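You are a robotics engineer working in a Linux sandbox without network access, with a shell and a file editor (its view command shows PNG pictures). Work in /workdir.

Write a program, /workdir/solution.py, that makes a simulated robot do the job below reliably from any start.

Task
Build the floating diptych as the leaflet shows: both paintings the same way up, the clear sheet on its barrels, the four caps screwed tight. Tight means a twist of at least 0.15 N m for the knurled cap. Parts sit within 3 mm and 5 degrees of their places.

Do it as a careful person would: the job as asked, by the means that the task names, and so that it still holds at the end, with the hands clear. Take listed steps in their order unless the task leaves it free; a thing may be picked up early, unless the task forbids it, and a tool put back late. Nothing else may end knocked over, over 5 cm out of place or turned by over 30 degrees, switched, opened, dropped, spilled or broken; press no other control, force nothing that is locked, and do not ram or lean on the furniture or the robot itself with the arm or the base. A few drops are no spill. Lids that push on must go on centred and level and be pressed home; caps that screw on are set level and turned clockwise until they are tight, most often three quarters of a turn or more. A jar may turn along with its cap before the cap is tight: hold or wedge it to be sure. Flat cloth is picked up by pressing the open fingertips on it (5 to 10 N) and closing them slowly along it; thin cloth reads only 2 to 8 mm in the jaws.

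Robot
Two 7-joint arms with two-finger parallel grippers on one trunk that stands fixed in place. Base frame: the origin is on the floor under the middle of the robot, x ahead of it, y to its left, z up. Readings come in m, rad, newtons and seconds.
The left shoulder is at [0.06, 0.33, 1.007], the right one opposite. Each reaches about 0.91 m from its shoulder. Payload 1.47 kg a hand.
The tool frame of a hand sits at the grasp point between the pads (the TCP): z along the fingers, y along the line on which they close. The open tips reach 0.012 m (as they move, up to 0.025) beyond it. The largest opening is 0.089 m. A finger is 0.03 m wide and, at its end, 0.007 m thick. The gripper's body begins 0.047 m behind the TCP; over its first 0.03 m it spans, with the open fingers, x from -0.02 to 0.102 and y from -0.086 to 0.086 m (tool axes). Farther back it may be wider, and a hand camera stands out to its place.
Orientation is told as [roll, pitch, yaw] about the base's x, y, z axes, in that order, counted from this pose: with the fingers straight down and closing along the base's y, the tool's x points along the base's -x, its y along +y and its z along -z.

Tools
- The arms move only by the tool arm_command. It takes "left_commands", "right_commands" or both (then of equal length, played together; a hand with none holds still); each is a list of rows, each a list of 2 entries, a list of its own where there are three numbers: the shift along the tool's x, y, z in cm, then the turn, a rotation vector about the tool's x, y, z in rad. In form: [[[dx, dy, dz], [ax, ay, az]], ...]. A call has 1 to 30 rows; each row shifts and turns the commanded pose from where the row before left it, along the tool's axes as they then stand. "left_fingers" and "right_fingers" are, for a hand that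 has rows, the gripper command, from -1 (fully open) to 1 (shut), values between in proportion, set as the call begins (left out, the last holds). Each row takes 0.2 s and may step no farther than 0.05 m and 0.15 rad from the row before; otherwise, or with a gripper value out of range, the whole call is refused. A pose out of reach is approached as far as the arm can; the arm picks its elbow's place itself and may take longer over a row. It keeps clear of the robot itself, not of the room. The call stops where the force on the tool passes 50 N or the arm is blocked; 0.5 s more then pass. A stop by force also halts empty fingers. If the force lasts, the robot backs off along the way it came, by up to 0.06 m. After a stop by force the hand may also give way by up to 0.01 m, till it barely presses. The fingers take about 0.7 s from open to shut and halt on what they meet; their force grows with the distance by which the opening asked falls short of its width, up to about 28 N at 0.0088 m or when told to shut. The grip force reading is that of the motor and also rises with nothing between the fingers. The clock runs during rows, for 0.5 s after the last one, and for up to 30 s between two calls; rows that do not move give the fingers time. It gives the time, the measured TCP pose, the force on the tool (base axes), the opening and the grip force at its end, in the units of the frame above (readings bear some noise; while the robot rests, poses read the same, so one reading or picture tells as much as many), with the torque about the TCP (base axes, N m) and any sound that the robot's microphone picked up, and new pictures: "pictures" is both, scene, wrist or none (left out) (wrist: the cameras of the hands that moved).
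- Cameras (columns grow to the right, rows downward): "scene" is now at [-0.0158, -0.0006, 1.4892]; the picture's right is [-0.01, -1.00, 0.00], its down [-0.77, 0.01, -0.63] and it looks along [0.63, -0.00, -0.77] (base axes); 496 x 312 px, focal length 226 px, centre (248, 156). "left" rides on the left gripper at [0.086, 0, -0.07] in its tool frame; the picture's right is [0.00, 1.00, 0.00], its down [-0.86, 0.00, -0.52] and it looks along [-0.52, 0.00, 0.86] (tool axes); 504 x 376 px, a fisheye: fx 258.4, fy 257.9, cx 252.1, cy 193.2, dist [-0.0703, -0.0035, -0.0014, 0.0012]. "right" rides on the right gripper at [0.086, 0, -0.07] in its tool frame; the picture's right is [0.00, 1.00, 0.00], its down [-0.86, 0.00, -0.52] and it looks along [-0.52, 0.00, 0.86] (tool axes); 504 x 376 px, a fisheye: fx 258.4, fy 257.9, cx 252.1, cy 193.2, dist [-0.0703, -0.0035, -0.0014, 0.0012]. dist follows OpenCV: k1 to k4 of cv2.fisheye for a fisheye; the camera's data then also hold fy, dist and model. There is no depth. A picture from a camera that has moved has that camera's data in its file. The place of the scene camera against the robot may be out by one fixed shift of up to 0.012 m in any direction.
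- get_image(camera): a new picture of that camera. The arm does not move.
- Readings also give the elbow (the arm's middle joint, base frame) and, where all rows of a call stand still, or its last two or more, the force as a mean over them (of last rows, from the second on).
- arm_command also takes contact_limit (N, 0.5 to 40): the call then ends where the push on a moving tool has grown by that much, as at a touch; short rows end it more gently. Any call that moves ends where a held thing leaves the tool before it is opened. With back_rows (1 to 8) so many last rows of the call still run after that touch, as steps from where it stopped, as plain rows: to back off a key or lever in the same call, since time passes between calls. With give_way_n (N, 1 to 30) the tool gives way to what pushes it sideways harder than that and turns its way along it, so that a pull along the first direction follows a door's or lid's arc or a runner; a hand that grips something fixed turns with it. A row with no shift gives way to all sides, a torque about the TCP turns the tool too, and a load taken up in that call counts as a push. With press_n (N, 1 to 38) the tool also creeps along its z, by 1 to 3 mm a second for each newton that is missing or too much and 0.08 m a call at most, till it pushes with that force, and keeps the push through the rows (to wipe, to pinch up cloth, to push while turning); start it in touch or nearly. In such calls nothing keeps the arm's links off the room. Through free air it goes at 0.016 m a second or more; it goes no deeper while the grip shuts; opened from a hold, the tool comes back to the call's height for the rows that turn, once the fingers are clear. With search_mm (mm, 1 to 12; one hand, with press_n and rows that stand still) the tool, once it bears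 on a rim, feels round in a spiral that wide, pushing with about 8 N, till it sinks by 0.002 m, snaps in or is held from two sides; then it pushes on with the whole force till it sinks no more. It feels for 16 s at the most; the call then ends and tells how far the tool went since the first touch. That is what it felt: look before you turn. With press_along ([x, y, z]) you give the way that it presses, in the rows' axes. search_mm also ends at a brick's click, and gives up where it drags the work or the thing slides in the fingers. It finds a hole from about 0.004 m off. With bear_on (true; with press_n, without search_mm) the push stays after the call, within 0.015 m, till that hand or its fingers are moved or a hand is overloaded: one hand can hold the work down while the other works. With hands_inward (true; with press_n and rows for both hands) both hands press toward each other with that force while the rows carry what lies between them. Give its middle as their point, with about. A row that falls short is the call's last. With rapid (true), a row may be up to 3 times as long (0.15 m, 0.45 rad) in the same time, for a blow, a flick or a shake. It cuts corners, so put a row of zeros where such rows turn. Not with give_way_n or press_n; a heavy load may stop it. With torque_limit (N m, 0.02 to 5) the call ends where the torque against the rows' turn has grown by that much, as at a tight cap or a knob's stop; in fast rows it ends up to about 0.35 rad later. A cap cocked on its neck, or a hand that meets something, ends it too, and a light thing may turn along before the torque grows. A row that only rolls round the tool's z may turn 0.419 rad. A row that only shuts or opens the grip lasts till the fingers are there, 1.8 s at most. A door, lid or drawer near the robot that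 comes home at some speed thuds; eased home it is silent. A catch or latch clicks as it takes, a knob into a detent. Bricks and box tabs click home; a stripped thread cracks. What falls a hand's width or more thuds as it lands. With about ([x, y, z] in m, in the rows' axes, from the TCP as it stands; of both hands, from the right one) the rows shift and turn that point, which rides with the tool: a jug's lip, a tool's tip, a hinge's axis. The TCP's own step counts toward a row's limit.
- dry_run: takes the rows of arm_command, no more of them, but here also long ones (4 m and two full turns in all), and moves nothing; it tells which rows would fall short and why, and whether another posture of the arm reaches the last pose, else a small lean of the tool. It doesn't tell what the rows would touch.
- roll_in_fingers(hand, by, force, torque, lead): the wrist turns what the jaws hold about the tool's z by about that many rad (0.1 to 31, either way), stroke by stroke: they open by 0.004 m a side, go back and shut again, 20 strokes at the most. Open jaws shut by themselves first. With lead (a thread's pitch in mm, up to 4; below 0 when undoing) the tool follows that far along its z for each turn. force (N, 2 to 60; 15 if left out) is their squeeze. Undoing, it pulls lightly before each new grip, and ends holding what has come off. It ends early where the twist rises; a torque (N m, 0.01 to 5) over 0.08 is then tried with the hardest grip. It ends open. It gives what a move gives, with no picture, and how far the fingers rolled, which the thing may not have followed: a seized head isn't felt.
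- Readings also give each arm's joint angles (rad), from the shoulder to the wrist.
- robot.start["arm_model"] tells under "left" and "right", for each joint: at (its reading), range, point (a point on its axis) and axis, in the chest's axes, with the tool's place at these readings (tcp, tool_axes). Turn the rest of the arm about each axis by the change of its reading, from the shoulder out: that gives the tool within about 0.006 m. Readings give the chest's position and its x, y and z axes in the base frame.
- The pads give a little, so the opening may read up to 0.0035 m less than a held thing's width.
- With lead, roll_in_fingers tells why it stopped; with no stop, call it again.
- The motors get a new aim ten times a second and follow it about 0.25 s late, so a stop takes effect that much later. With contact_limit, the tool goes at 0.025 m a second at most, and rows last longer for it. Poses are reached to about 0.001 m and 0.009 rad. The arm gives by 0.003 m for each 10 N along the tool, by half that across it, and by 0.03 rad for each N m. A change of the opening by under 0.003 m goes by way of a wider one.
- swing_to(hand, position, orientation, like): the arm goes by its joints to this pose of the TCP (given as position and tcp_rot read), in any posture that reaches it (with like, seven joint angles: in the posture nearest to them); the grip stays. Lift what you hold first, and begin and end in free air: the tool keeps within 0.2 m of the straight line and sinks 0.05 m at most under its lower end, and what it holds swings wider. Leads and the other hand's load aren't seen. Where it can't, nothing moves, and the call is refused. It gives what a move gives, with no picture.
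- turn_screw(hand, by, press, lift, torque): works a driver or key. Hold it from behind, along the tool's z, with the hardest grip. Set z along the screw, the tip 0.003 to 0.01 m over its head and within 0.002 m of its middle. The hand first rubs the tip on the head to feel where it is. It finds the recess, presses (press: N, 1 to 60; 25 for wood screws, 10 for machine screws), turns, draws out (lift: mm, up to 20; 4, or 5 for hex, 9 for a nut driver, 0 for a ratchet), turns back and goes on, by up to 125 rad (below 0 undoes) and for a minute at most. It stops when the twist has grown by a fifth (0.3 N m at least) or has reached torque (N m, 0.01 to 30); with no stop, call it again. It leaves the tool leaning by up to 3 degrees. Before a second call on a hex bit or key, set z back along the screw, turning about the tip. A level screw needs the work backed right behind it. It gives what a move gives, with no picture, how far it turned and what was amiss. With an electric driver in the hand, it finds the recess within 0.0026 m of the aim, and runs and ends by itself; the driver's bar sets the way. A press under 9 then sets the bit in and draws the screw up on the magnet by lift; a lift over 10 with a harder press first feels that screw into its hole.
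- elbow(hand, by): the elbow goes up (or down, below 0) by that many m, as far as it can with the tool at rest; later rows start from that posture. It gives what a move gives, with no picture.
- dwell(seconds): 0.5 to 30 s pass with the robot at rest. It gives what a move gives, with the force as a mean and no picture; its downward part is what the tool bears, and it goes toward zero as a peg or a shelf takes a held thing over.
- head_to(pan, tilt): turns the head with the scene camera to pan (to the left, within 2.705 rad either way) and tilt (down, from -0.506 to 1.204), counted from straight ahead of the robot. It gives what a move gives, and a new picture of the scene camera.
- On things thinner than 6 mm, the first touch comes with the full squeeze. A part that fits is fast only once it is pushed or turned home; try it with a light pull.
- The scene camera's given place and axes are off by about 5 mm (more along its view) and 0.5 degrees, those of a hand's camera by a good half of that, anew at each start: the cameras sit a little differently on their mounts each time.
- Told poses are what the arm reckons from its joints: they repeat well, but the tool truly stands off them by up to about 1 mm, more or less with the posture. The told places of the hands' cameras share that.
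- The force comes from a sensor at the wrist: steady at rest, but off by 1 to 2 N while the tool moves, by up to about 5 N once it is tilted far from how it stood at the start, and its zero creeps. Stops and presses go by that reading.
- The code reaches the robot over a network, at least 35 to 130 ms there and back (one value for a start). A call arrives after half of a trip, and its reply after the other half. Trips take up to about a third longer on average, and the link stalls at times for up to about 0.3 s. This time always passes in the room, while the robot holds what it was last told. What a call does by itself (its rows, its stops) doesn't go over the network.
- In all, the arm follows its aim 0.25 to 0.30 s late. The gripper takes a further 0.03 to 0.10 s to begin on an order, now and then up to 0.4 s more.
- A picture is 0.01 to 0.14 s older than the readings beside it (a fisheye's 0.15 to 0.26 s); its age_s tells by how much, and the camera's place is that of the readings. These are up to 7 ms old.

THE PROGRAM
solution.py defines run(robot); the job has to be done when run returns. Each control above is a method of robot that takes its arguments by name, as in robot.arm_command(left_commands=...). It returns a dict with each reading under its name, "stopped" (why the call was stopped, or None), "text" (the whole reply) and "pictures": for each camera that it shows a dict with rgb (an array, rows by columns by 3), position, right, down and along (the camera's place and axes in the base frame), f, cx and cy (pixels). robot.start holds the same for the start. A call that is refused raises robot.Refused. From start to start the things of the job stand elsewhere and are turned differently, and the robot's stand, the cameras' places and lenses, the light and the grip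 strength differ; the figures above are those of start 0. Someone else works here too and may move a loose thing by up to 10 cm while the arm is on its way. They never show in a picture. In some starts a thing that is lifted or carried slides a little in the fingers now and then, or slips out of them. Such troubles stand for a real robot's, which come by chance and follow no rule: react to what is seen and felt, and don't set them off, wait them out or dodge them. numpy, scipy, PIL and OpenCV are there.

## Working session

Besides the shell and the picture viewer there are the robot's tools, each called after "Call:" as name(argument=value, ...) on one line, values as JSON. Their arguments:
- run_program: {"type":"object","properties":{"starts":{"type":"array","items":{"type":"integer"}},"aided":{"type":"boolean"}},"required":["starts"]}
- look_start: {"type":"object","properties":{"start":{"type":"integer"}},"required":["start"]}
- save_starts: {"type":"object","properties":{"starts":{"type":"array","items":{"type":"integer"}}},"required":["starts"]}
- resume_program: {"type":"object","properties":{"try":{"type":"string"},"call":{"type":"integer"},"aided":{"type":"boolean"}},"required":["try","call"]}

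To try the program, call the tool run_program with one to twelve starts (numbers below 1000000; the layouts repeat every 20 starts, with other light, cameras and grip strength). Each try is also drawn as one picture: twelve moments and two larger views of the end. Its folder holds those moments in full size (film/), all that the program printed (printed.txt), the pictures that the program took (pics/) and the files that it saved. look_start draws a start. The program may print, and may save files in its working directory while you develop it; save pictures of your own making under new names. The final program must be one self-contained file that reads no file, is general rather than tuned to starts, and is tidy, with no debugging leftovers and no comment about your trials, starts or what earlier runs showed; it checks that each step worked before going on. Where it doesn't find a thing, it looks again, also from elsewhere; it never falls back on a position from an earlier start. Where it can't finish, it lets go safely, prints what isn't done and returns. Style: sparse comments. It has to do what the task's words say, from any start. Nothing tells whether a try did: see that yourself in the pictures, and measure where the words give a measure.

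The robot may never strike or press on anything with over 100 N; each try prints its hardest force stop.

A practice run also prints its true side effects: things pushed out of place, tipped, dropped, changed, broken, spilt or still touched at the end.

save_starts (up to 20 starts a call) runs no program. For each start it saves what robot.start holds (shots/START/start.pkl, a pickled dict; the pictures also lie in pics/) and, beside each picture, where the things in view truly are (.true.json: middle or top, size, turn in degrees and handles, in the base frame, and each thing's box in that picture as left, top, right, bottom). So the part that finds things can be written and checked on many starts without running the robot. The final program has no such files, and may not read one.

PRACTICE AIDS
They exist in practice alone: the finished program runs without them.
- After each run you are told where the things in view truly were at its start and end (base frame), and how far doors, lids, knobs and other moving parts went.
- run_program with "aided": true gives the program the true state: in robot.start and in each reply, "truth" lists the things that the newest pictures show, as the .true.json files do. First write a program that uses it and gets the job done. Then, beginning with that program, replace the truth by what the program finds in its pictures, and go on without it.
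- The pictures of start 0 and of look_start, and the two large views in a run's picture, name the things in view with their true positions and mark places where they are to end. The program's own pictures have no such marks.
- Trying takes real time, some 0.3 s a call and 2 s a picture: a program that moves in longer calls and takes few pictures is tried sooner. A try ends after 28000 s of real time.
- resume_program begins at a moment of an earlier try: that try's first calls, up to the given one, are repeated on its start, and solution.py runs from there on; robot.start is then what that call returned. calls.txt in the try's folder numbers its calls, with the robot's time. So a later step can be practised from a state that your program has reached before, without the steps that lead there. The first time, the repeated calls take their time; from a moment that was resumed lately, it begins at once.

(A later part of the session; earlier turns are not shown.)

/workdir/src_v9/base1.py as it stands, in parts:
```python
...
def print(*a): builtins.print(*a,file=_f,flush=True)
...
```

```bash
cd /workdir && sed -n 1440,1921p solution.py
```

```text
                key = (arm, *np.round(np.r_[offset.p, offset.R[:, 2 if part.kind.round else 0]], 3))
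                if key not in seat_costs:
                    seat_costs[key] = self.seat_tool(Hold(arm, part, grip, offset), seat)[0]
                direct = seat_costs[key] < 3
                cost += min(seat_costs[key], 3)
            if cost < least:
                best, least = Plan(cost, arm, grip, tool, direct), cost
        return best

    def look_for(self, arm, part):
        """Looks around the place where a part was last known, from other sides if it doesn't show."""
        scene, self.lost = self.scene, None
        scene.forget(part)
        spot = np.r_[part.pose.p[:2], scene.height(part.pose.p)]
        known = list(scene.sightings)
        for twist in (0.0, -1.5, 1.5):
            view = self.view_of(arm, spot, heading(spot - arm.shoulder) + twist * arm.sign, 0.12)
            scene.track_plaque(view)
            if part.kind is PAINTING:
                found = scene.tumbled_painting(view, part, 0.09)
                seen = Part(PAINTING, found.pose, part.name)
                if found.good(PAINTING.least_share, 50) and read_painting(view, seen) and seen.name == part.name:
                    return scene.note(seen)
            for on_plaque in (False, True):
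                scene.spot(view, spot, 0.15, on_plaque)
            likely = [new for new in scene.loose if new.name == part.name and new.score > 0.1]
            if any(all(apart(new.pose.p, old.pose.p) > 0.015 for old in known) for new in likely):
                return

    def slide_clear(self, part):
        """Slides a part that no grip gets at toward the open, with the shut fingertips resting on it."""
        scene, kind = self.scene, part.kind
        body = part.pose.at(np.array(list(itertools.product(np.linspace(-1, 1, 5), repeat=3))) * kind.half)

        def openness(way):
            room = sum(min(0.03, scene.room(body + share * way, but=part)) for share in (0.3, 0.6, 1))
            return room - 0.1 * apart(part.pose.p + way, scene.board.at([0, -0.2, 0]))

        way = max((turn @ EX * 0.04 for turn in yaws(0, 8, PI / 8)), key=openness)
        top = part.pose.p + EZ * min(kind.extent(part.pose.R, EZ), kind.half[2] / math.cos(part.pose.tilt))
        arm = min(self.arms, key=lambda arm: apart(arm.shoulder, top))
        tools = [arm.leaning(arm.posed(top + EZ * fingertip(0), 0 * EZ, twist), top)
                 for twist in (0.0, 0.8, -0.8, 1.6, -1.6)]
        tool = max(tools, key=lambda tool: min(0.01, scene.room(arm.points(tool, 0.0), but=part)))
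        self.use(arm).travel(tool.moved(EZ * 0.04), 0.0)
        self.lost = arm, part
        short = arm.lower(tool.moved(-EZ * 0.008), 0.04, force=3)
        if 0.002 < short < 0.028:
            arm.move(arm.pose.moved(way), shift=0.003, press_n=3, press_along=(-EZ @ arm.pose.R).tolist())
        arm.let_go(0.0)

    def choose(self, name, seat):
        """The part to take next, and how; looks for more if there is none that a hand can get at."""
        scene, surveys = self.scene, self.surveys
        for _ in range(8):
            if self.lost:
                self.look_for(*self.lost)
            parts = [part for part in scene.loose if part.name == name]
            options = [(part, plan) for part, plan in ((part, self.plan_pick(part, seat)) for part in parts) if plan]
            if options:
                return min(options, key=lambda option: option[1].cost - scene.appeal(option[0]))
            parts = [part for part in parts if part.score > 0.1 or self.surveys > surveys]
            rough = [part for part in parts if part.score < 1]
            if rough:
                place = rough[0].pose.p
                arm = min(self.arms, key=lambda arm: apart(arm.shoulder, place))
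                scene.examine(self.view_of(arm, place, heading(place - arm.shoulder), 0.08), rough[0])
            elif parts:
                self.slide_clear(parts[0])
            else:
                self.survey()
        raise Mishap(f"no {name} is to be seen that a hand can get at")

    def approach(self, name, seat):
        """Goes over a part and looks at it until the grip planned on it holds still."""
        scene = self.scene
        part, plan = self.choose(name, seat)
        for _ in range(8):
            before, arm = plan, self.use(plan.arm)
            arm.travel(arm.raised(plan.tool, plan.grip.width), plan.grip.opening)
            view = arm.look()
            measured = part.kind is PAINTING and part.score == 1
            seen = scene.examine(view, part) and part.name == name
            scene.spot(view, part.pose.p, 0.08 if seen else 0.13)
            if measured and part not in scene.sightings:
                self.lost = arm, part
            plan = self.plan_pick(part, seat, plan.tool) if seen else None
            if not plan:
                part, plan = self.choose(name, seat)
            elif plan.arm is arm and plan.grip.opening == before.grip.opening \
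                    and apart(plan.tool.p, before.tool.p) < 0.015 and plan.tool.angle_to(before.tool) < 0.3:
                return part, plan
        raise Mishap(f"the {name} can't be made out")

    def pick(self, part, plan):
        arm, grip = plan.arm, plan.grip
        self.lost = arm, part
        if arm.lower(plan.tool, 0.026, force=5) > 0.003:
            self.scene.refute(part)
            self.blocked.append(plan)
            raise Mishap("the fingers met something on the way down")
        arm.set_fingers(grip.width - LIGHT_SQUEEZE)
        hold = Hold(arm, part, grip, plan.tool.inverse() @ part.pose)
        if not hold.is_firm():
            arm.let_go(grip.opening)
            self.scene.refute(part)
            raise Mishap(f"the fingers missed the {part.name}")
        hold.set_pose(hold.pose.moved(EZ * (plan.tool.p[2] - arm.pose.p[2])))
        hold.offset.p[1] = 0.0
        self.hold, self.lost = hold, None
        if part.is_ready():
            self.measure_grip(arm.look())
        if arm.move(arm.raised(arm.pose), shift=0.015) or not hold.is_firm():
            raise Mishap(f"the {part.name} slipped out")

    def measure_grip(self, view):
        """Sees where between the fingers the part stands, before it is lifted."""
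        hold, kind = self.hold, self.hold.part.kind
        starts = [hold.pose.moved(hold.axes[:, 0] * shift) for shift in (0.0, -0.004, 0.004, -0.008, 0.008)]
        spreads = [[0.002, 0.0004, 1e-5, 1e-5, 1e-5, 1e-5]]
        if kind is PAINTING:
            spreads = [[0.002, 0.0004, 1e-5, 0.003, 0.003, 0.01], [0.002, 0.0004, 0.002, 0.02, 0.04, 0.01]]
        for spread in spreads:
            fits = [fit([view], kind.outline, start, spread, (4, 3, 2), hold.axes) for start in starts]
            found = max(fits, key=Fit.support)
            if found.good(0.88):
                break
        if not found.good(0.75 if kind is PAINTING else 0.42, 9):
            raise Mishap(f"the {hold.part.name} can't be made out in the fingers")
        hold.set_pose(found.pose)

    def measure_slide(self, view):
        """Sees by how much the part has slid down or turned in the fingers; a cap's height is felt later."""
        hold, kind = self.hold, self.hold.part.kind
        if not hold.is_firm():
            raise Mishap(f"the {hold.part.name} is no longer held as it was")
        if kind is CAP:
            return 0.0
        before = hold.pose
        kept = fit([view], kind.outline, before, [0.0004, 0.0003, 0.0002, 0.002, 0.002, 0.005], (3, 2), hold.axes)
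        spread = [0.002, 0.0004, 0.002, 0.005, 0.1, 0.01]
        slid = max((fit([view], kind.outline, before.moved(-EZ * drop), spread, (5, 3, 2, 2), hold.axes)
                    for drop in (0.002, 0.005, 0.008)), key=Fit.support)
        if slid.good(0.55, 9) and slid.share > kept.share + 0.2:
            hold.set_pose(slid.pose)
        return max(norm(hold.pose.p - before.p), 0.03 * hold.pose.angle_to(before))

    def free_spot(self):
        """The tool pose that sets the held part down in the clear, where it is easy to take again."""
        scene, hold = self.scene, self.hold
        arm, part, kind, upend = hold.arm, hold.part, hold.part.kind, hold.grip.upends
        pitch = min(hold.grip.pitch + 1.4, 1.2) if upend else hold.grip.pitch
        twists = np.array([-1.6, -1.2, -2.0]) * arm.sign if upend else (0.0, 1.0, -1.0, 1.7, -1.7)
        options = []
        for x, y, twist in itertools.product(np.arange(-0.12, 0.3, 0.03), np.arange(-0.56, 0.15, 0.035), twists):
            spot = scene.board.at([x, y, 0])
            floors = {scene.height(spot + nudge) for nudge in corners(kind.half.max() + 0.02)}
            if len(floors) > 1 or max(floors) > scene.board.p[2] + 0.001:
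                continue
            outward = heading(spot - arm.shoulder)
            pose = Pose(spot, tool_axes(outward + twist, pitch) @ hold.offset.R)
            pose = pose.levelled() if kind is PAINTING else pose
            pose.p[2] = max(floors) + kind.extent(pose.R, EZ)
            askew = max(0.0, abs(wrap(pose.yaw - outward)) - 1.8) * (kind is PAINTING)
            cramped = max(0.0, (0.44 if upend else 0.38) - apart(spot, arm.shoulder)) + 0.3 * max(0.0, -0.06 - x)
            cost = 3 * apart(spot, scene.plaque.p) + 0.1 * abs(twist - twists[0]) + 2 * askew + 12 * cramped
            options.append((cost, pose))
        best, least = None, math.inf
        for cost, pose in sorted(options, key=lambda option: option[0]):
            tool = hold.tool_for(pose)
            if cost < least and arm.reaches(tool) and arm.reaches(tool.moved(EZ * CRUISE)):
                points = arm.points(tool, hold.grip.opening)
                gap = min(scene.room(pose.at(corners(kind.half)), but=part) - 0.02, scene.room(points, but=part))
                level_ground = scene.headroom(points) > points[:, 2].min() - scene.height(pose.p) - 0.001
                if gap > 0.005 and level_ground and cost + crowding(gap, 0.025) < least:
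                    best, least = tool, cost + crowding(gap, 0.025)
        if best is None:
            raise Mishap("there is no free spot on the table")
        return best

    def put_aside(self):
        """Sets the held part down on a free spot, upended if it was taken for that."""
        hold, tool = self.hold, self.free_spot()
        arm, part = hold.arm, hold.part
        arm.travel(tool)
        for force in (3, 6):
            if arm.lower(tool.moved(-EZ * 0.008), 0.03, force) < 0.012:
                break
        pose, yaw = hold.pose, hold.pose.yaw
        if hold.grip.upends:
            part.kind, yaw = UPENDED[part.kind], heading(-pose.R[:, 2])
        part.pose = Pose.flat([*pose.p[:2], self.scene.height(pose.p) + part.kind.half[2]], yaw)
        self.hold = None
        arm.let_go(hold.grip.opening)

    # -------- building in

    def hover(self, seat):
        """Brings the held part over its seat and measures both from there; gives the tool pose that seats it."""
        hold, scene, kind, refound = self.hold, self.scene, self.hold.part.kind, False
        for _ in range(4):
            tool = self.seat_tool(hold, seat)[1]
            if tool is None:
                raise Mishap("the seat is out of reach with this grip")
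            hold.arm.travel(tool.moved(EZ * HOVER))
            view = hold.arm.look()
            slid = self.measure_slide(view)
            moved = scene.track_plaque(view, hold.arm.load_hulls())
            if moved is None and not refound:
                self.refind_plaque(hold.arm)
                refound = True
            elif max(moved or 0.0, slid) < 0.004:
                target = scene.plaque @ seat
                if kind.round:
                    target = Pose(target.p + self.sight_stud(view, target.p), hold.pose.levelled().R)
                return hold.tool_for(target)
        raise Mishap("the seat keeps shifting")

    def sight_stud(self, view, point):
        """How far the stud stands from this point, as the stud itself or the barrel around it shows."""
        scene = self.scene
        outline, height, trust = (barrel_rim, BARREL_H, 0.9) if scene.sheet_on else (stud_outline, STUD_HEIGHT, 0.6)
        guess = Pose.flat([*point[:2], scene.plaque.p[2] + height / 2])
        view = view.without(self.hold.arm.load_hulls())
        found = fit([view], outline, guess, level_spread(0.0015, 1e-5, 1e-5), (4, 3, 2))
        return (found.pose.p - guess.p) * trust * found.good(0.6, 14)

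    def insert(self, seat):
        """Lowers the held part into its pocket or onto its stud."""
        arm, part = self.hold.arm, self.hold.part
        tool = self.hover(seat)
        arm.set_fingers(part.kind.width - SQUEEZE)
        if part.kind is CAP:
            # Off centre, the cap tells how high it stands on the stud's tip.
            rim = arm.lower(tool.moved(tool.R[:, 1] * 0.0035 - EZ * 0.003), 0.018) - 0.003
            through = rim - 0.0018
        else:
            rim, through = (STUD_HEIGHT, STUD_HEIGHT - 0.006) if part.kind is BARREL else (2 * POCKET[2], 0.0018)
            arm.move(tool.moved(EZ * (rim + 0.005)), shift=0.02, contact_limit=4)
        if not feel_for_hole({arm: tool}, rim, through):
            arm.move(arm.raised(arm.pose))
            self.lost = arm, Part(part.kind, self.scene.plaque @ seat, part.name)
            raise Mishap(f"the {part.name} won't go in")
        short = arm.pose.p[2] - tool.p[2]
        if part.kind is BARREL and short > 0.003:
            arm.move(arm.pose.moved(-EZ * short), shift=0.005, contact_limit=8, give_way_n=2)
        part.pose = self.scene.plaque @ seat
        self.hold = None
        arm.let_go(part.kind.width + 0.008)

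    def is_seated(self, arm, kind, seat):
        """Looks from where the hand is and, in doubt, once more from another side."""
        scene = self.scene
        spread = [0.003, 0.003, 0.001, 0.05, 0.05, 0.05] if kind is PAINTING else level_spread(0.003, 1e-5, 1e-5)
        for again in (False, True):
            point = scene.plaque.at(seat.p)
            sideways = heading(point - arm.shoulder) - arm.sign * 0.9
            view = self.view_of(arm, point, sideways, 0.08) if again else arm.look()
            if scene.track_plaque(view) is None and not again:
                self.refind_plaque(arm)
                continue
            place = scene.plaque @ seat
            found = fit([view], barrel_rim if kind is BARREL else kind.outline, place, spread, (5, 3, 2))
            if found.good(0.5, 12) and found.pose.angle_to(place) < 0.035 \
                    and apart(found.pose.p, place.p) < (0.0025 if kind is PAINTING else 0.004):
                return True
        return False

    def install(self, name, seat):
        for _ in range(6):
            part, plan = self.approach(name, seat)
            self.pick(part, plan)
            if plan.direct:
                break
            self.put_aside()
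        else:
            raise Mishap(f"the {name} can't be brought into a good grip")
        self.insert(seat)
        if not self.is_seated(plan.arm, part.kind, seat):
            self.lost = plan.arm, part
            raise Mishap(f"the {name} is not on its seat")
        self.scene.forget(part)
        self.scene.seats.append(Part(part.kind, seat, name))

    # -------- the sheet

    def notch(self, arm, sheet, back=0.0):
        """The tool pose whose slanted fingers cradle the sheet's short edge on that arm's side."""
        z, upper = unit(np.array([0, -arm.sign, -1.0])), unit(np.array([0, -arm.sign, 1.0]))
        p = EY * arm.sign * (SHEET[1] - BITE) + EZ * SHEET[2] - z * (fingertip(NOTCH) + back) - upper * NOTCH / 2
        return sheet @ Pose(p, np.stack([EX, np.cross(z, EX), z], 1))

    def carry_sheet(self, way, turn=0.0, **options):
        """Shifts both hands, and turns them about the point between them, for as long as they cradle the sheet."""
        middle, turn = self.between_hands().p, rot(EZ * turn)
        goals = {arm: Pose(middle + way + turn @ (arm.pose.p - middle), turn @ arm.pose.R) for arm in self.arms}
        for _ in range(6):
            stopped = move(goals, **options)
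            if not self.holds_sheet():
                raise Mishap("the sheet slipped out")
            if not stopped or TOUCHED in stopped:
                return
            if SLIPPED not in stopped:
                break
        raise Mishap(stopped)

    def holds_sheet(self):
        return max(arm.width for arm in self.arms) > NOTCH - SQUEEZE + 0.0012

    def between_hands(self):
        left, right = self.left.pose.p, self.right.pose.p
        return Pose.flat((left + right) / 2, heading(left - right) - PI / 2)

    def see_sheet(self, guess):
        views = [arm.look() for arm in self.arms]
        found = fit(views, sheet_outline, guess, [0.004, 0.004, 0.0005, 0.003, 0.02, 0.03], (10, 6, 3, 2))
        if not found.good(0.4, 40):
            raise Mishap("the sheet is not where it was expected")
        return views, found.pose

    def take_sheet(self):
        scene = self.scene
        self.find_sheet([scene.sheet])
        for arm in self.arms:
            arm.travel(self.notch(arm, scene.sheet, 0.05), NOTCH + 0.018)
        move({arm: self.notch(arm, scene.sheet, 0.045) for arm in self.arms}, rest=2)
        seen = self.see_sheet(scene.sheet)[1]
        if apart(seen.p, scene.sheet.p) > 0.004:
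            raise Mishap("the sheet has been moved")
        move({arm: self.notch(arm, scene.sheet, 0.03) for arm in self.arms})
        if move({arm: self.notch(arm, scene.sheet) for arm in self.arms}, shift=0.005, contact_limit=5):
            move({arm: self.notch(arm, scene.sheet, 0.045) for arm in self.arms})
            raise Mishap("the fingers met something at the sheet")
        play({arm: [] for arm in self.arms}, NOTCH - SQUEEZE, rest=4)
        self.sheet_grip = self.between_hands().inverse() @ scene.sheet
        if not self.holds_sheet():
            raise Mishap("the fingers missed the sheet")

    def held_sheet(self):
        return self.between_hands() @ self.sheet_grip

    def bring_sheet(self, place, **options):
        """Carries the sheet level over a place, then down or up to it."""
        sheet = self.held_sheet()
        self.carry_sheet((place.p - sheet.p) * [1, 1, 0], wrap(place.yaw - sheet.yaw), shift=0.025)
        self.carry_sheet(EZ * (place.p[2] - self.held_sheet().p[2]), shift=0.008, contact_limit=4, **options)

    def release_sheet(self):
        self.scene.sheet, self.sheet_grip = self.held_sheet(), None
        play({arm: [] for arm in self.arms}, NOTCH + 0.008, rest=4)
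        move({arm: arm.pose @ Pose.flat([0, 0, -0.045]) for arm in self.arms}, shift=0.015)

    def return_sheet(self):
        """Lays a sheet that won't go on back where it was taken from, and finds the plaque anew."""
        place = self.scene.sheet
        try:
            self.carry_sheet(EZ * max(0.0, place.p[2] + 0.025 - self.held_sheet().p[2]), shift=0.015)
            self.bring_sheet(place.moved(-EZ * 0.003))
        except Mishap:
            pass
        self.release_sheet()
        self.refind_plaque(self.right)

    def aim_sheet(self):
        """Gives the hands' poses that seat the sheet, measured where it leaves the plaque's far edge in view."""
        scene = self.scene
        for _ in range(4):
            lookout = Pose.flat([-0.015, 0, STUD_HEIGHT + SHEET[2] + 0.008])
            self.bring_sheet(scene.plaque @ lookout, rest=2)
            views, sheet = self.see_sheet(self.held_sheet())
            self.sheet_grip = self.between_hands().inverse() @ sheet
            plaque = fit(views, plaque_outline, scene.plaque, level_spread(0.002, 0.001, 0.015), (6, 3, 2), blur=1e-3)
            if not plaque.good(0.4, 30):
                raise Mishap("the plaque is not under the sheet")
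            scene.plaque = Pose(np.r_[plaque.pose.p[:2], scene.plaque.p[2]], plaque.pose.R)
            if max(apart(sheet.at(stud), scene.plaque.at(lookout.p + stud)) for stud in STUDS) < 0.0015:
                break
        way = scene.plaque.moved(EZ * SHEET_HEIGHT) @ Pose.flat(sheet.p, sheet.yaw).inverse()
        return {arm: way @ arm.pose for arm in self.arms}

    def lay_sheet(self):
        self.take_sheet()
        self.carry_sheet(EZ * 0.025, shift=0.015)
        rim = STUD_HEIGHT - BARREL_H
        for probes in (6, 12, 18):
            goals = self.aim_sheet()
            move({arm: goal.moved(EZ * (rim + 0.008)) for arm, goal in goals.items()}, shift=0.008, rest=1)
            if feel_for_hole(goals, rim + 0.002, rim / 2, force=3, probes=probes):
                return self.release_sheet()
            self.carry_sheet(EZ * 0.008, shift=0.008)
        raise Mishap("the sheet won't go over the studs")

    def install_sheet(self):
        scene = self.scene
        self.lay_sheet()
        place = scene.plaque.moved(EZ * SHEET_HEIGHT)
        view = self.view_of(self.right, place.p, place.yaw, 0.11)
        found = fit([view], sheet_outline, place, [0.004, 0.004, 0.005, 0.05, 0.05, 0.03], (8, 5, 3, 2))
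        if not (found.good(0.5, 40) and found.pose.p[2] < place.p[2] + 0.004 and found.pose.tilt < 0.035):
            raise Mishap("the sheet doesn't lie on the barrels")
        scene.sheet_on = True
        scene.track_plaque(view)

    # -------- the caps

    def over_cap(self, seat):
        """Brings a hand over the cap on this seat; gives the arm and the tool pose that grips the cap."""
        scene, height = self.scene, fingertip(CAP.width) + CAP.tip_height + 0.001 - CAP.half[2]
        for again in (False, True):
            place = scene.plaque @ seat
            options = [(arm, arm.posed(place.p + EZ * height, 0 * EZ, twist))
                       for arm in (self.right, self.left) for twist in (0.0, -0.6, 0.6)]
            options = [(arm, tool) for arm, tool in options if arm.reaches(tool) and arm.reaches(tool.moved(EZ * 0.04))]
            if not options:
                raise Stuck("a cap is out of reach")
            arm, tool = options[0]
            self.use(arm).travel(tool.moved(EZ * 0.055), CAP.width + 0.017)
            view = arm.look()
            if scene.track_plaque(view) is None and not again:
                self.refind_plaque(arm)
                continue
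            cap = fit([view], cap_outline, scene.plaque @ seat, level_spread(0.002, 1e-5, 1e-5), (4, 3, 2))
            if cap.good(0.35):
                return arm, Pose(np.r_[cap.pose.p[:2], tool.p[2]], tool.R)
        scene.seats.pop()
        self.lost = arm, Part(CAP, place, "cap")
        raise Mishap("the cap is off its stud")

    def tighten(self, seat):
        """Runs a cap down its thread to the full twist; short turns then show that it stays fast."""
        arm, tool = self.over_cap(seat)
        if arm.lower(tool, 0.016, force=5) > 0.003:
            raise Mishap("the fingers met something at the cap")
        stops = 0
        for run_down in (15.0, 5.5, *[0.0] * 14):
            by, torque = (run_down, TIGHT) if run_down and not stops else (1.5, PROOF)
            reply = self.robot.roll_in_fingers(hand=arm.side, by=by, force=20, torque=torque, lead=THREAD_LEAD_MM)
            arm.read(reply)
            stops += TWISTED in reply["text"]
            if stops == 2:
                return arm.let_go(CAP.width + 0.017)
        raise Mishap("the cap turns without getting tight")

    def screw_on(self, seat):
        if self.scene.seats[-1].pose is not seat:
            self.install("cap", seat)
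        self.tighten(seat)
        seat.p[2] -= THREAD_LENGTH

    def steps(self):
        """The leaflet's steps in their order, as arguments for attempt."""
        for name, y in POCKET_Y.items():
            yield f"setting the {name}", 12, self.install, name, Pose.flat([0, y, CANVAS[2] - 2 * POCKET[2]])
        for number, stud in enumerate(STUDS, 1):
            yield f"setting barrel {number}", 12, self.install, "barrel", Pose.flat(stud + EZ * BARREL_H / 2)
        yield "laying the sheet", 4, self.install_sheet
        for number, stud in enumerate(STUDS, 1):
            height = SHEET_HEIGHT + SHEET[2] + THREAD_LENGTH + CAP_H / 2
            yield f"screwing on cap {number}", 14, self.screw_on, Pose.flat(stud + EZ * height)

    def stand_clear(self):
        self.free_hands()
        for arm in self.arms:
            if self.scene.leaflet is not None:
                arm.travel(arm.home, FULL_OPENING)


def run(robot):
    job = Job(robot)
    to_do = list(job.steps())
    try:
        job.get_bearings()
        while to_do:
            job.attempt(*to_do[0])
            del to_do[0]
        print("The diptych is built.")
    except (Stuck, Mishap, robot.Refused) as trouble:
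        print(f"Stopped, as {trouble}. Not done: {', '.join(step[0] for step in to_do)}.")
    try:
        job.stand_clear()
    except (Mishap, robot.Refused) as trouble:
        print(f"The hands could not be taken all the way back: {trouble}.")
```

```bash
cd /workdir && ls runs/027_start121/film runs/027_start121 && python -c "
from PIL import Image
im=Image.open('runs/027_start121/film.png'); print(im.size)
import glob
for f in sorted(glob.glob('runs/027_start121/film/*')): print(f, Image.open(f).size)
"; ls runs/027_start121/pics | tail -12; cat runs/027_start127/printed.txt; sed -n 20,50p runs/027_start127/calls.txt
```

```text
runs/027_start121:
calls.txt
film
film.png
pics
printed.txt
solution.py

runs/027_start121/film:
00_0s.png
01_23s.png
02_64s.png
03_98s.png
04_123s.png
05_163s.png
06_240s.png
07_303s.png
08_375s.png
09_506s.png
10_814s.png
11_923s.png
(1280, 1000)
runs/027_start121/film/00_0s.png (640, 400)
runs/027_start121/film/01_23s.png (640, 400)
runs/027_start121/film/02_64s.png (640, 400)
runs/027_start121/film/03_98s.png (640, 400)
runs/027_start121/film/04_123s.png (640, 400)
runs/027_start121/film/05_163s.png (640, 400)
runs/027_start121/film/06_240s.png (640, 400)
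runs/027_start121/film/07_303s.png (640, 400)
runs/027_start121/film/08_375s.png (640, 400)
runs/027_start121/film/09_506s.png (640, 400)
runs/027_start121/film/10_814s.png (640, 400)
runs/027_start121/film/11_923s.png (640, 400)
345_right.json
345_right.png
347_right.json
347_right.png
351_right.json
351_right.png
354_right.json
354_right.png
362_right.json
362_right.png
364_right.json
364_right.png
Trouble with setting the summer painting: the fingers missed the summer painting.
Trouble with setting the evening painting: the evening painting is not on its seat.
Trouble with setting the evening painting: the evening painting is not on its seat.
The diptych is built.
20 38.8 s arm_command
21 43.3 s arm_command
22 43.4 s get_image
23 47.4 s arm_command
24 47.5 s get_image
25 51.4 s arm_command
26 51.5 s get_image
27 55.4 s arm_command
28 55.5 s get_image
29 62.3 s arm_command
30 63.7 s arm_command
31 67.8 s arm_command
32 69.3 s arm_command
33 69.4 s get_image
34 72.1 s arm_command
35 73.2 s arm_command
36 75.2 s arm_command
37 76.2 s arm_command
38 80.2 s arm_command
39 84.7 s arm_command
40 84.8 s get_image
41 89.2 s arm_command
42 93.1 s arm_command
43 93.3 s get_image
44 95.5 s arm_command
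45 95.7 s get_image
46 97.7 s arm_command
47 97.8 s get_image
48 99.9 s arm_command
49 100.0 s get_image
50 112.5 s arm_command
```

```bash
cd /workdir && cat > endm.py <<'E'
import sys,glob
from PIL import Image, ImageDraw
run=sys.argv[1]
dirs=sorted(glob.glob(f'runs/{run}_start*'))
ims=[]
for d in dirs:
    f=Image.open(d+'/film.png').convert('RGB')
    ims.append((d,f))
print(ims[0][1].size)
W=Image.new('RGB',(1280,400*((len(ims)+1)//2)))
for i,(d,f) in enumerate(ims):
    c=f.crop((640,600,1280,1000)); ImageDraw.Draw(c).text((4,385),d,fill=(255,255,0))
    W.paste(c,(640*(i%2),400*(i//2)))
W.save('v/end.png')
E
python endm.py 027
```

```text
(1280, 1000)
```

View /workdir/v/end.png

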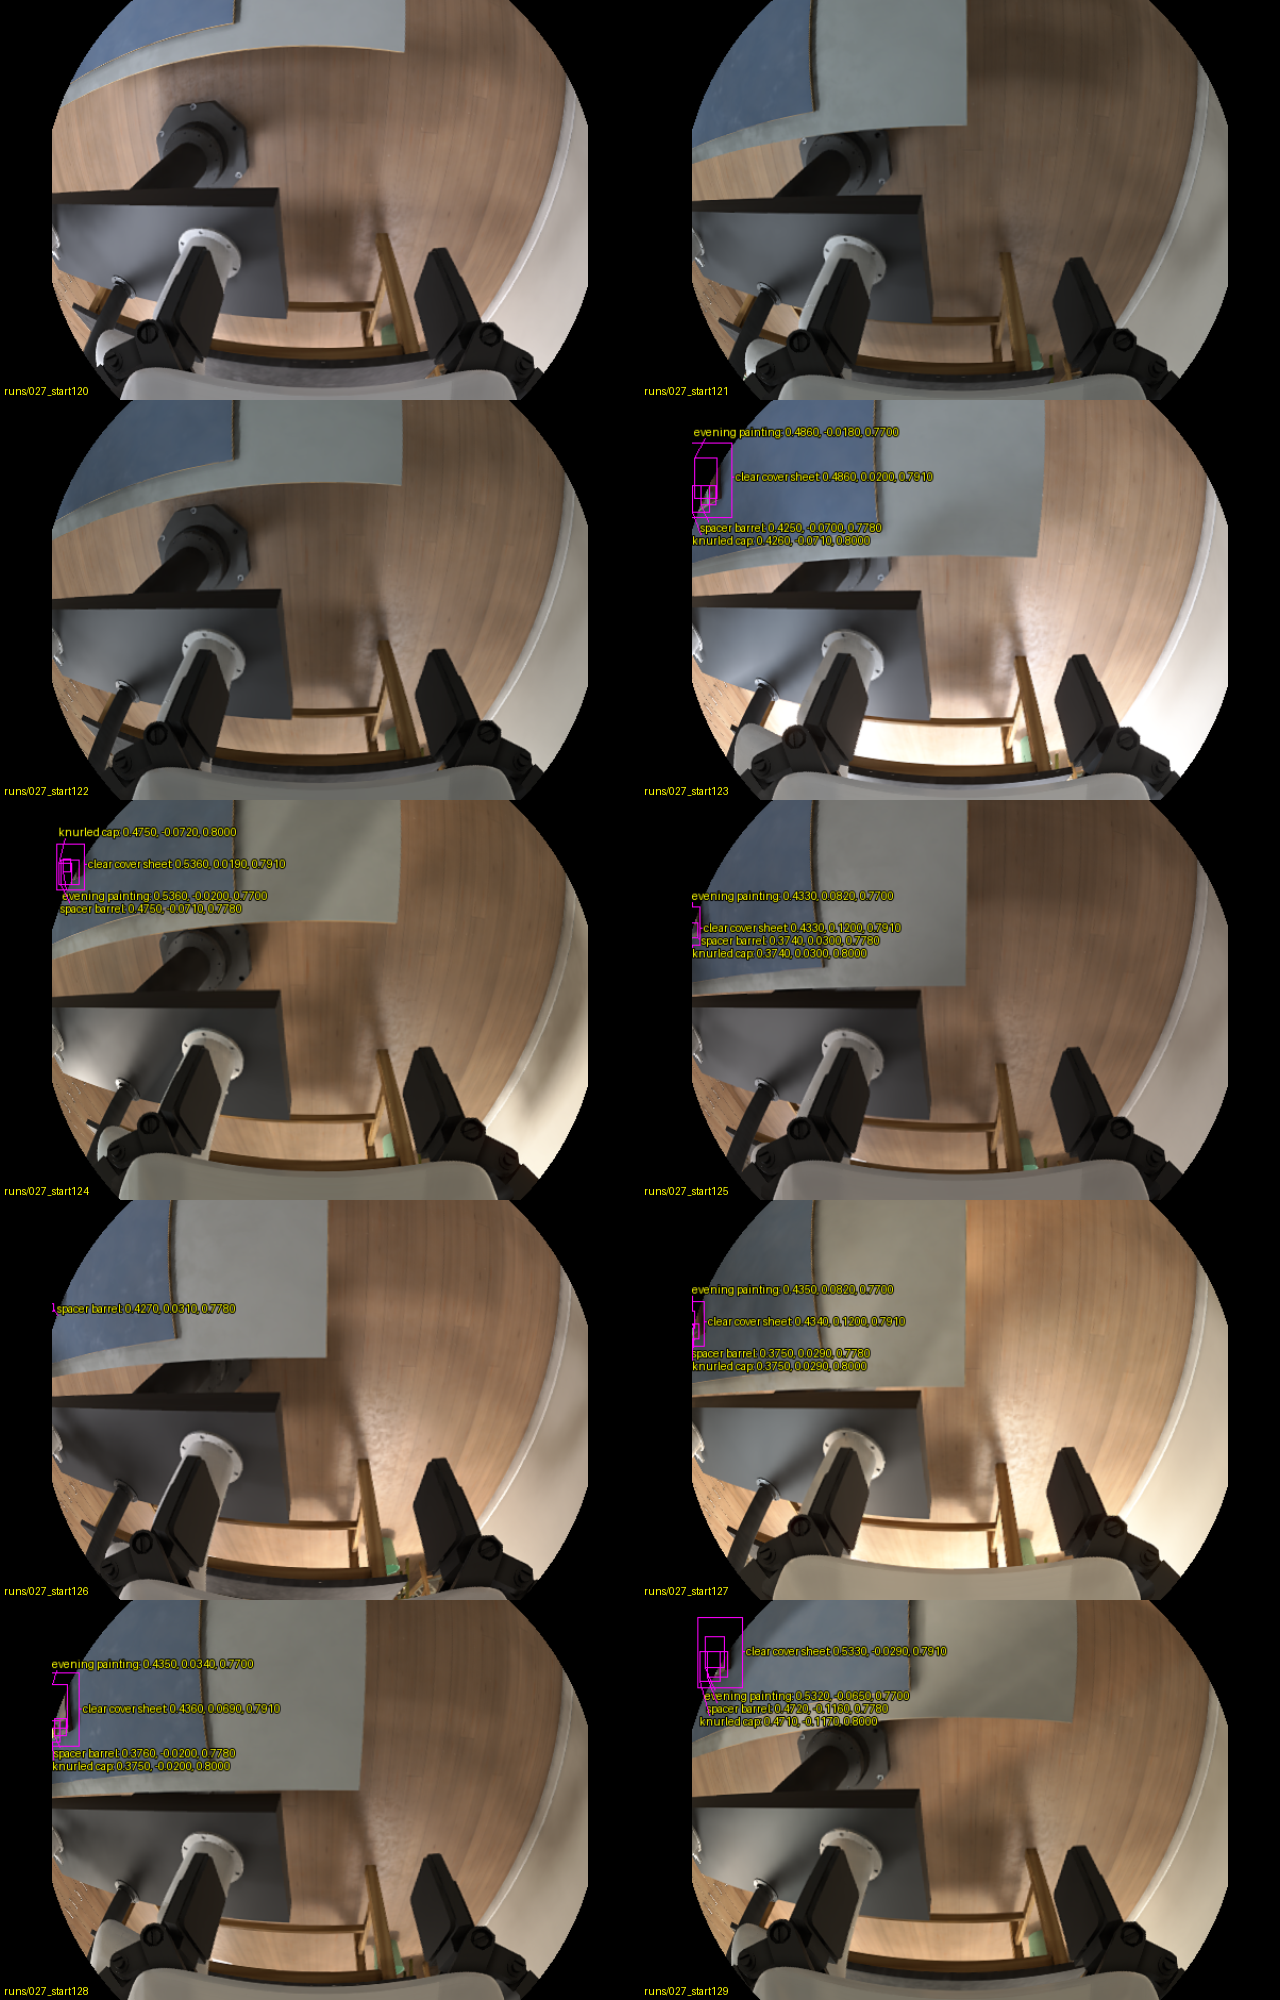

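```bash
cd /workdir && cat > endm.py <<'E'
import sys,glob
from PIL import Image, ImageDraw
run=sys.argv[1]
dirs=sorted(glob.glob(f'runs/{run}_start*'))
n=len(dirs); cols=4
W=Image.new('RGB',(440*cols,340*((n+cols-1)//cols)))
for i,d in enumerate(dirs):
    p=sorted(glob.glob(d+'/pics/*.png'))[-1]
    c=Image.open(p).convert('RGB').crop((32,0,472,340)); ImageDraw.Draw(c).text((4,325),d,fill=(255,255,0))
    W.paste(c,(440*(i%cols),340*(i//cols)))
W.save('v/end.png')
W=Image.new('RGB',(640*3,400*((n+2)//3)))
for i,d in enumerate(dirs):
    c=Image.open(sorted(glob.glob(d+'/film/*.png'))[-1]).convert('RGB'); ImageDraw.Draw(c).text((4,385),d,fill=(255,255,0))
    W.paste(c,(640*(i%3),400*(i//3)))
W.save('v/end2.png')
E
python endm.py 027
```

```text
(no output)
```

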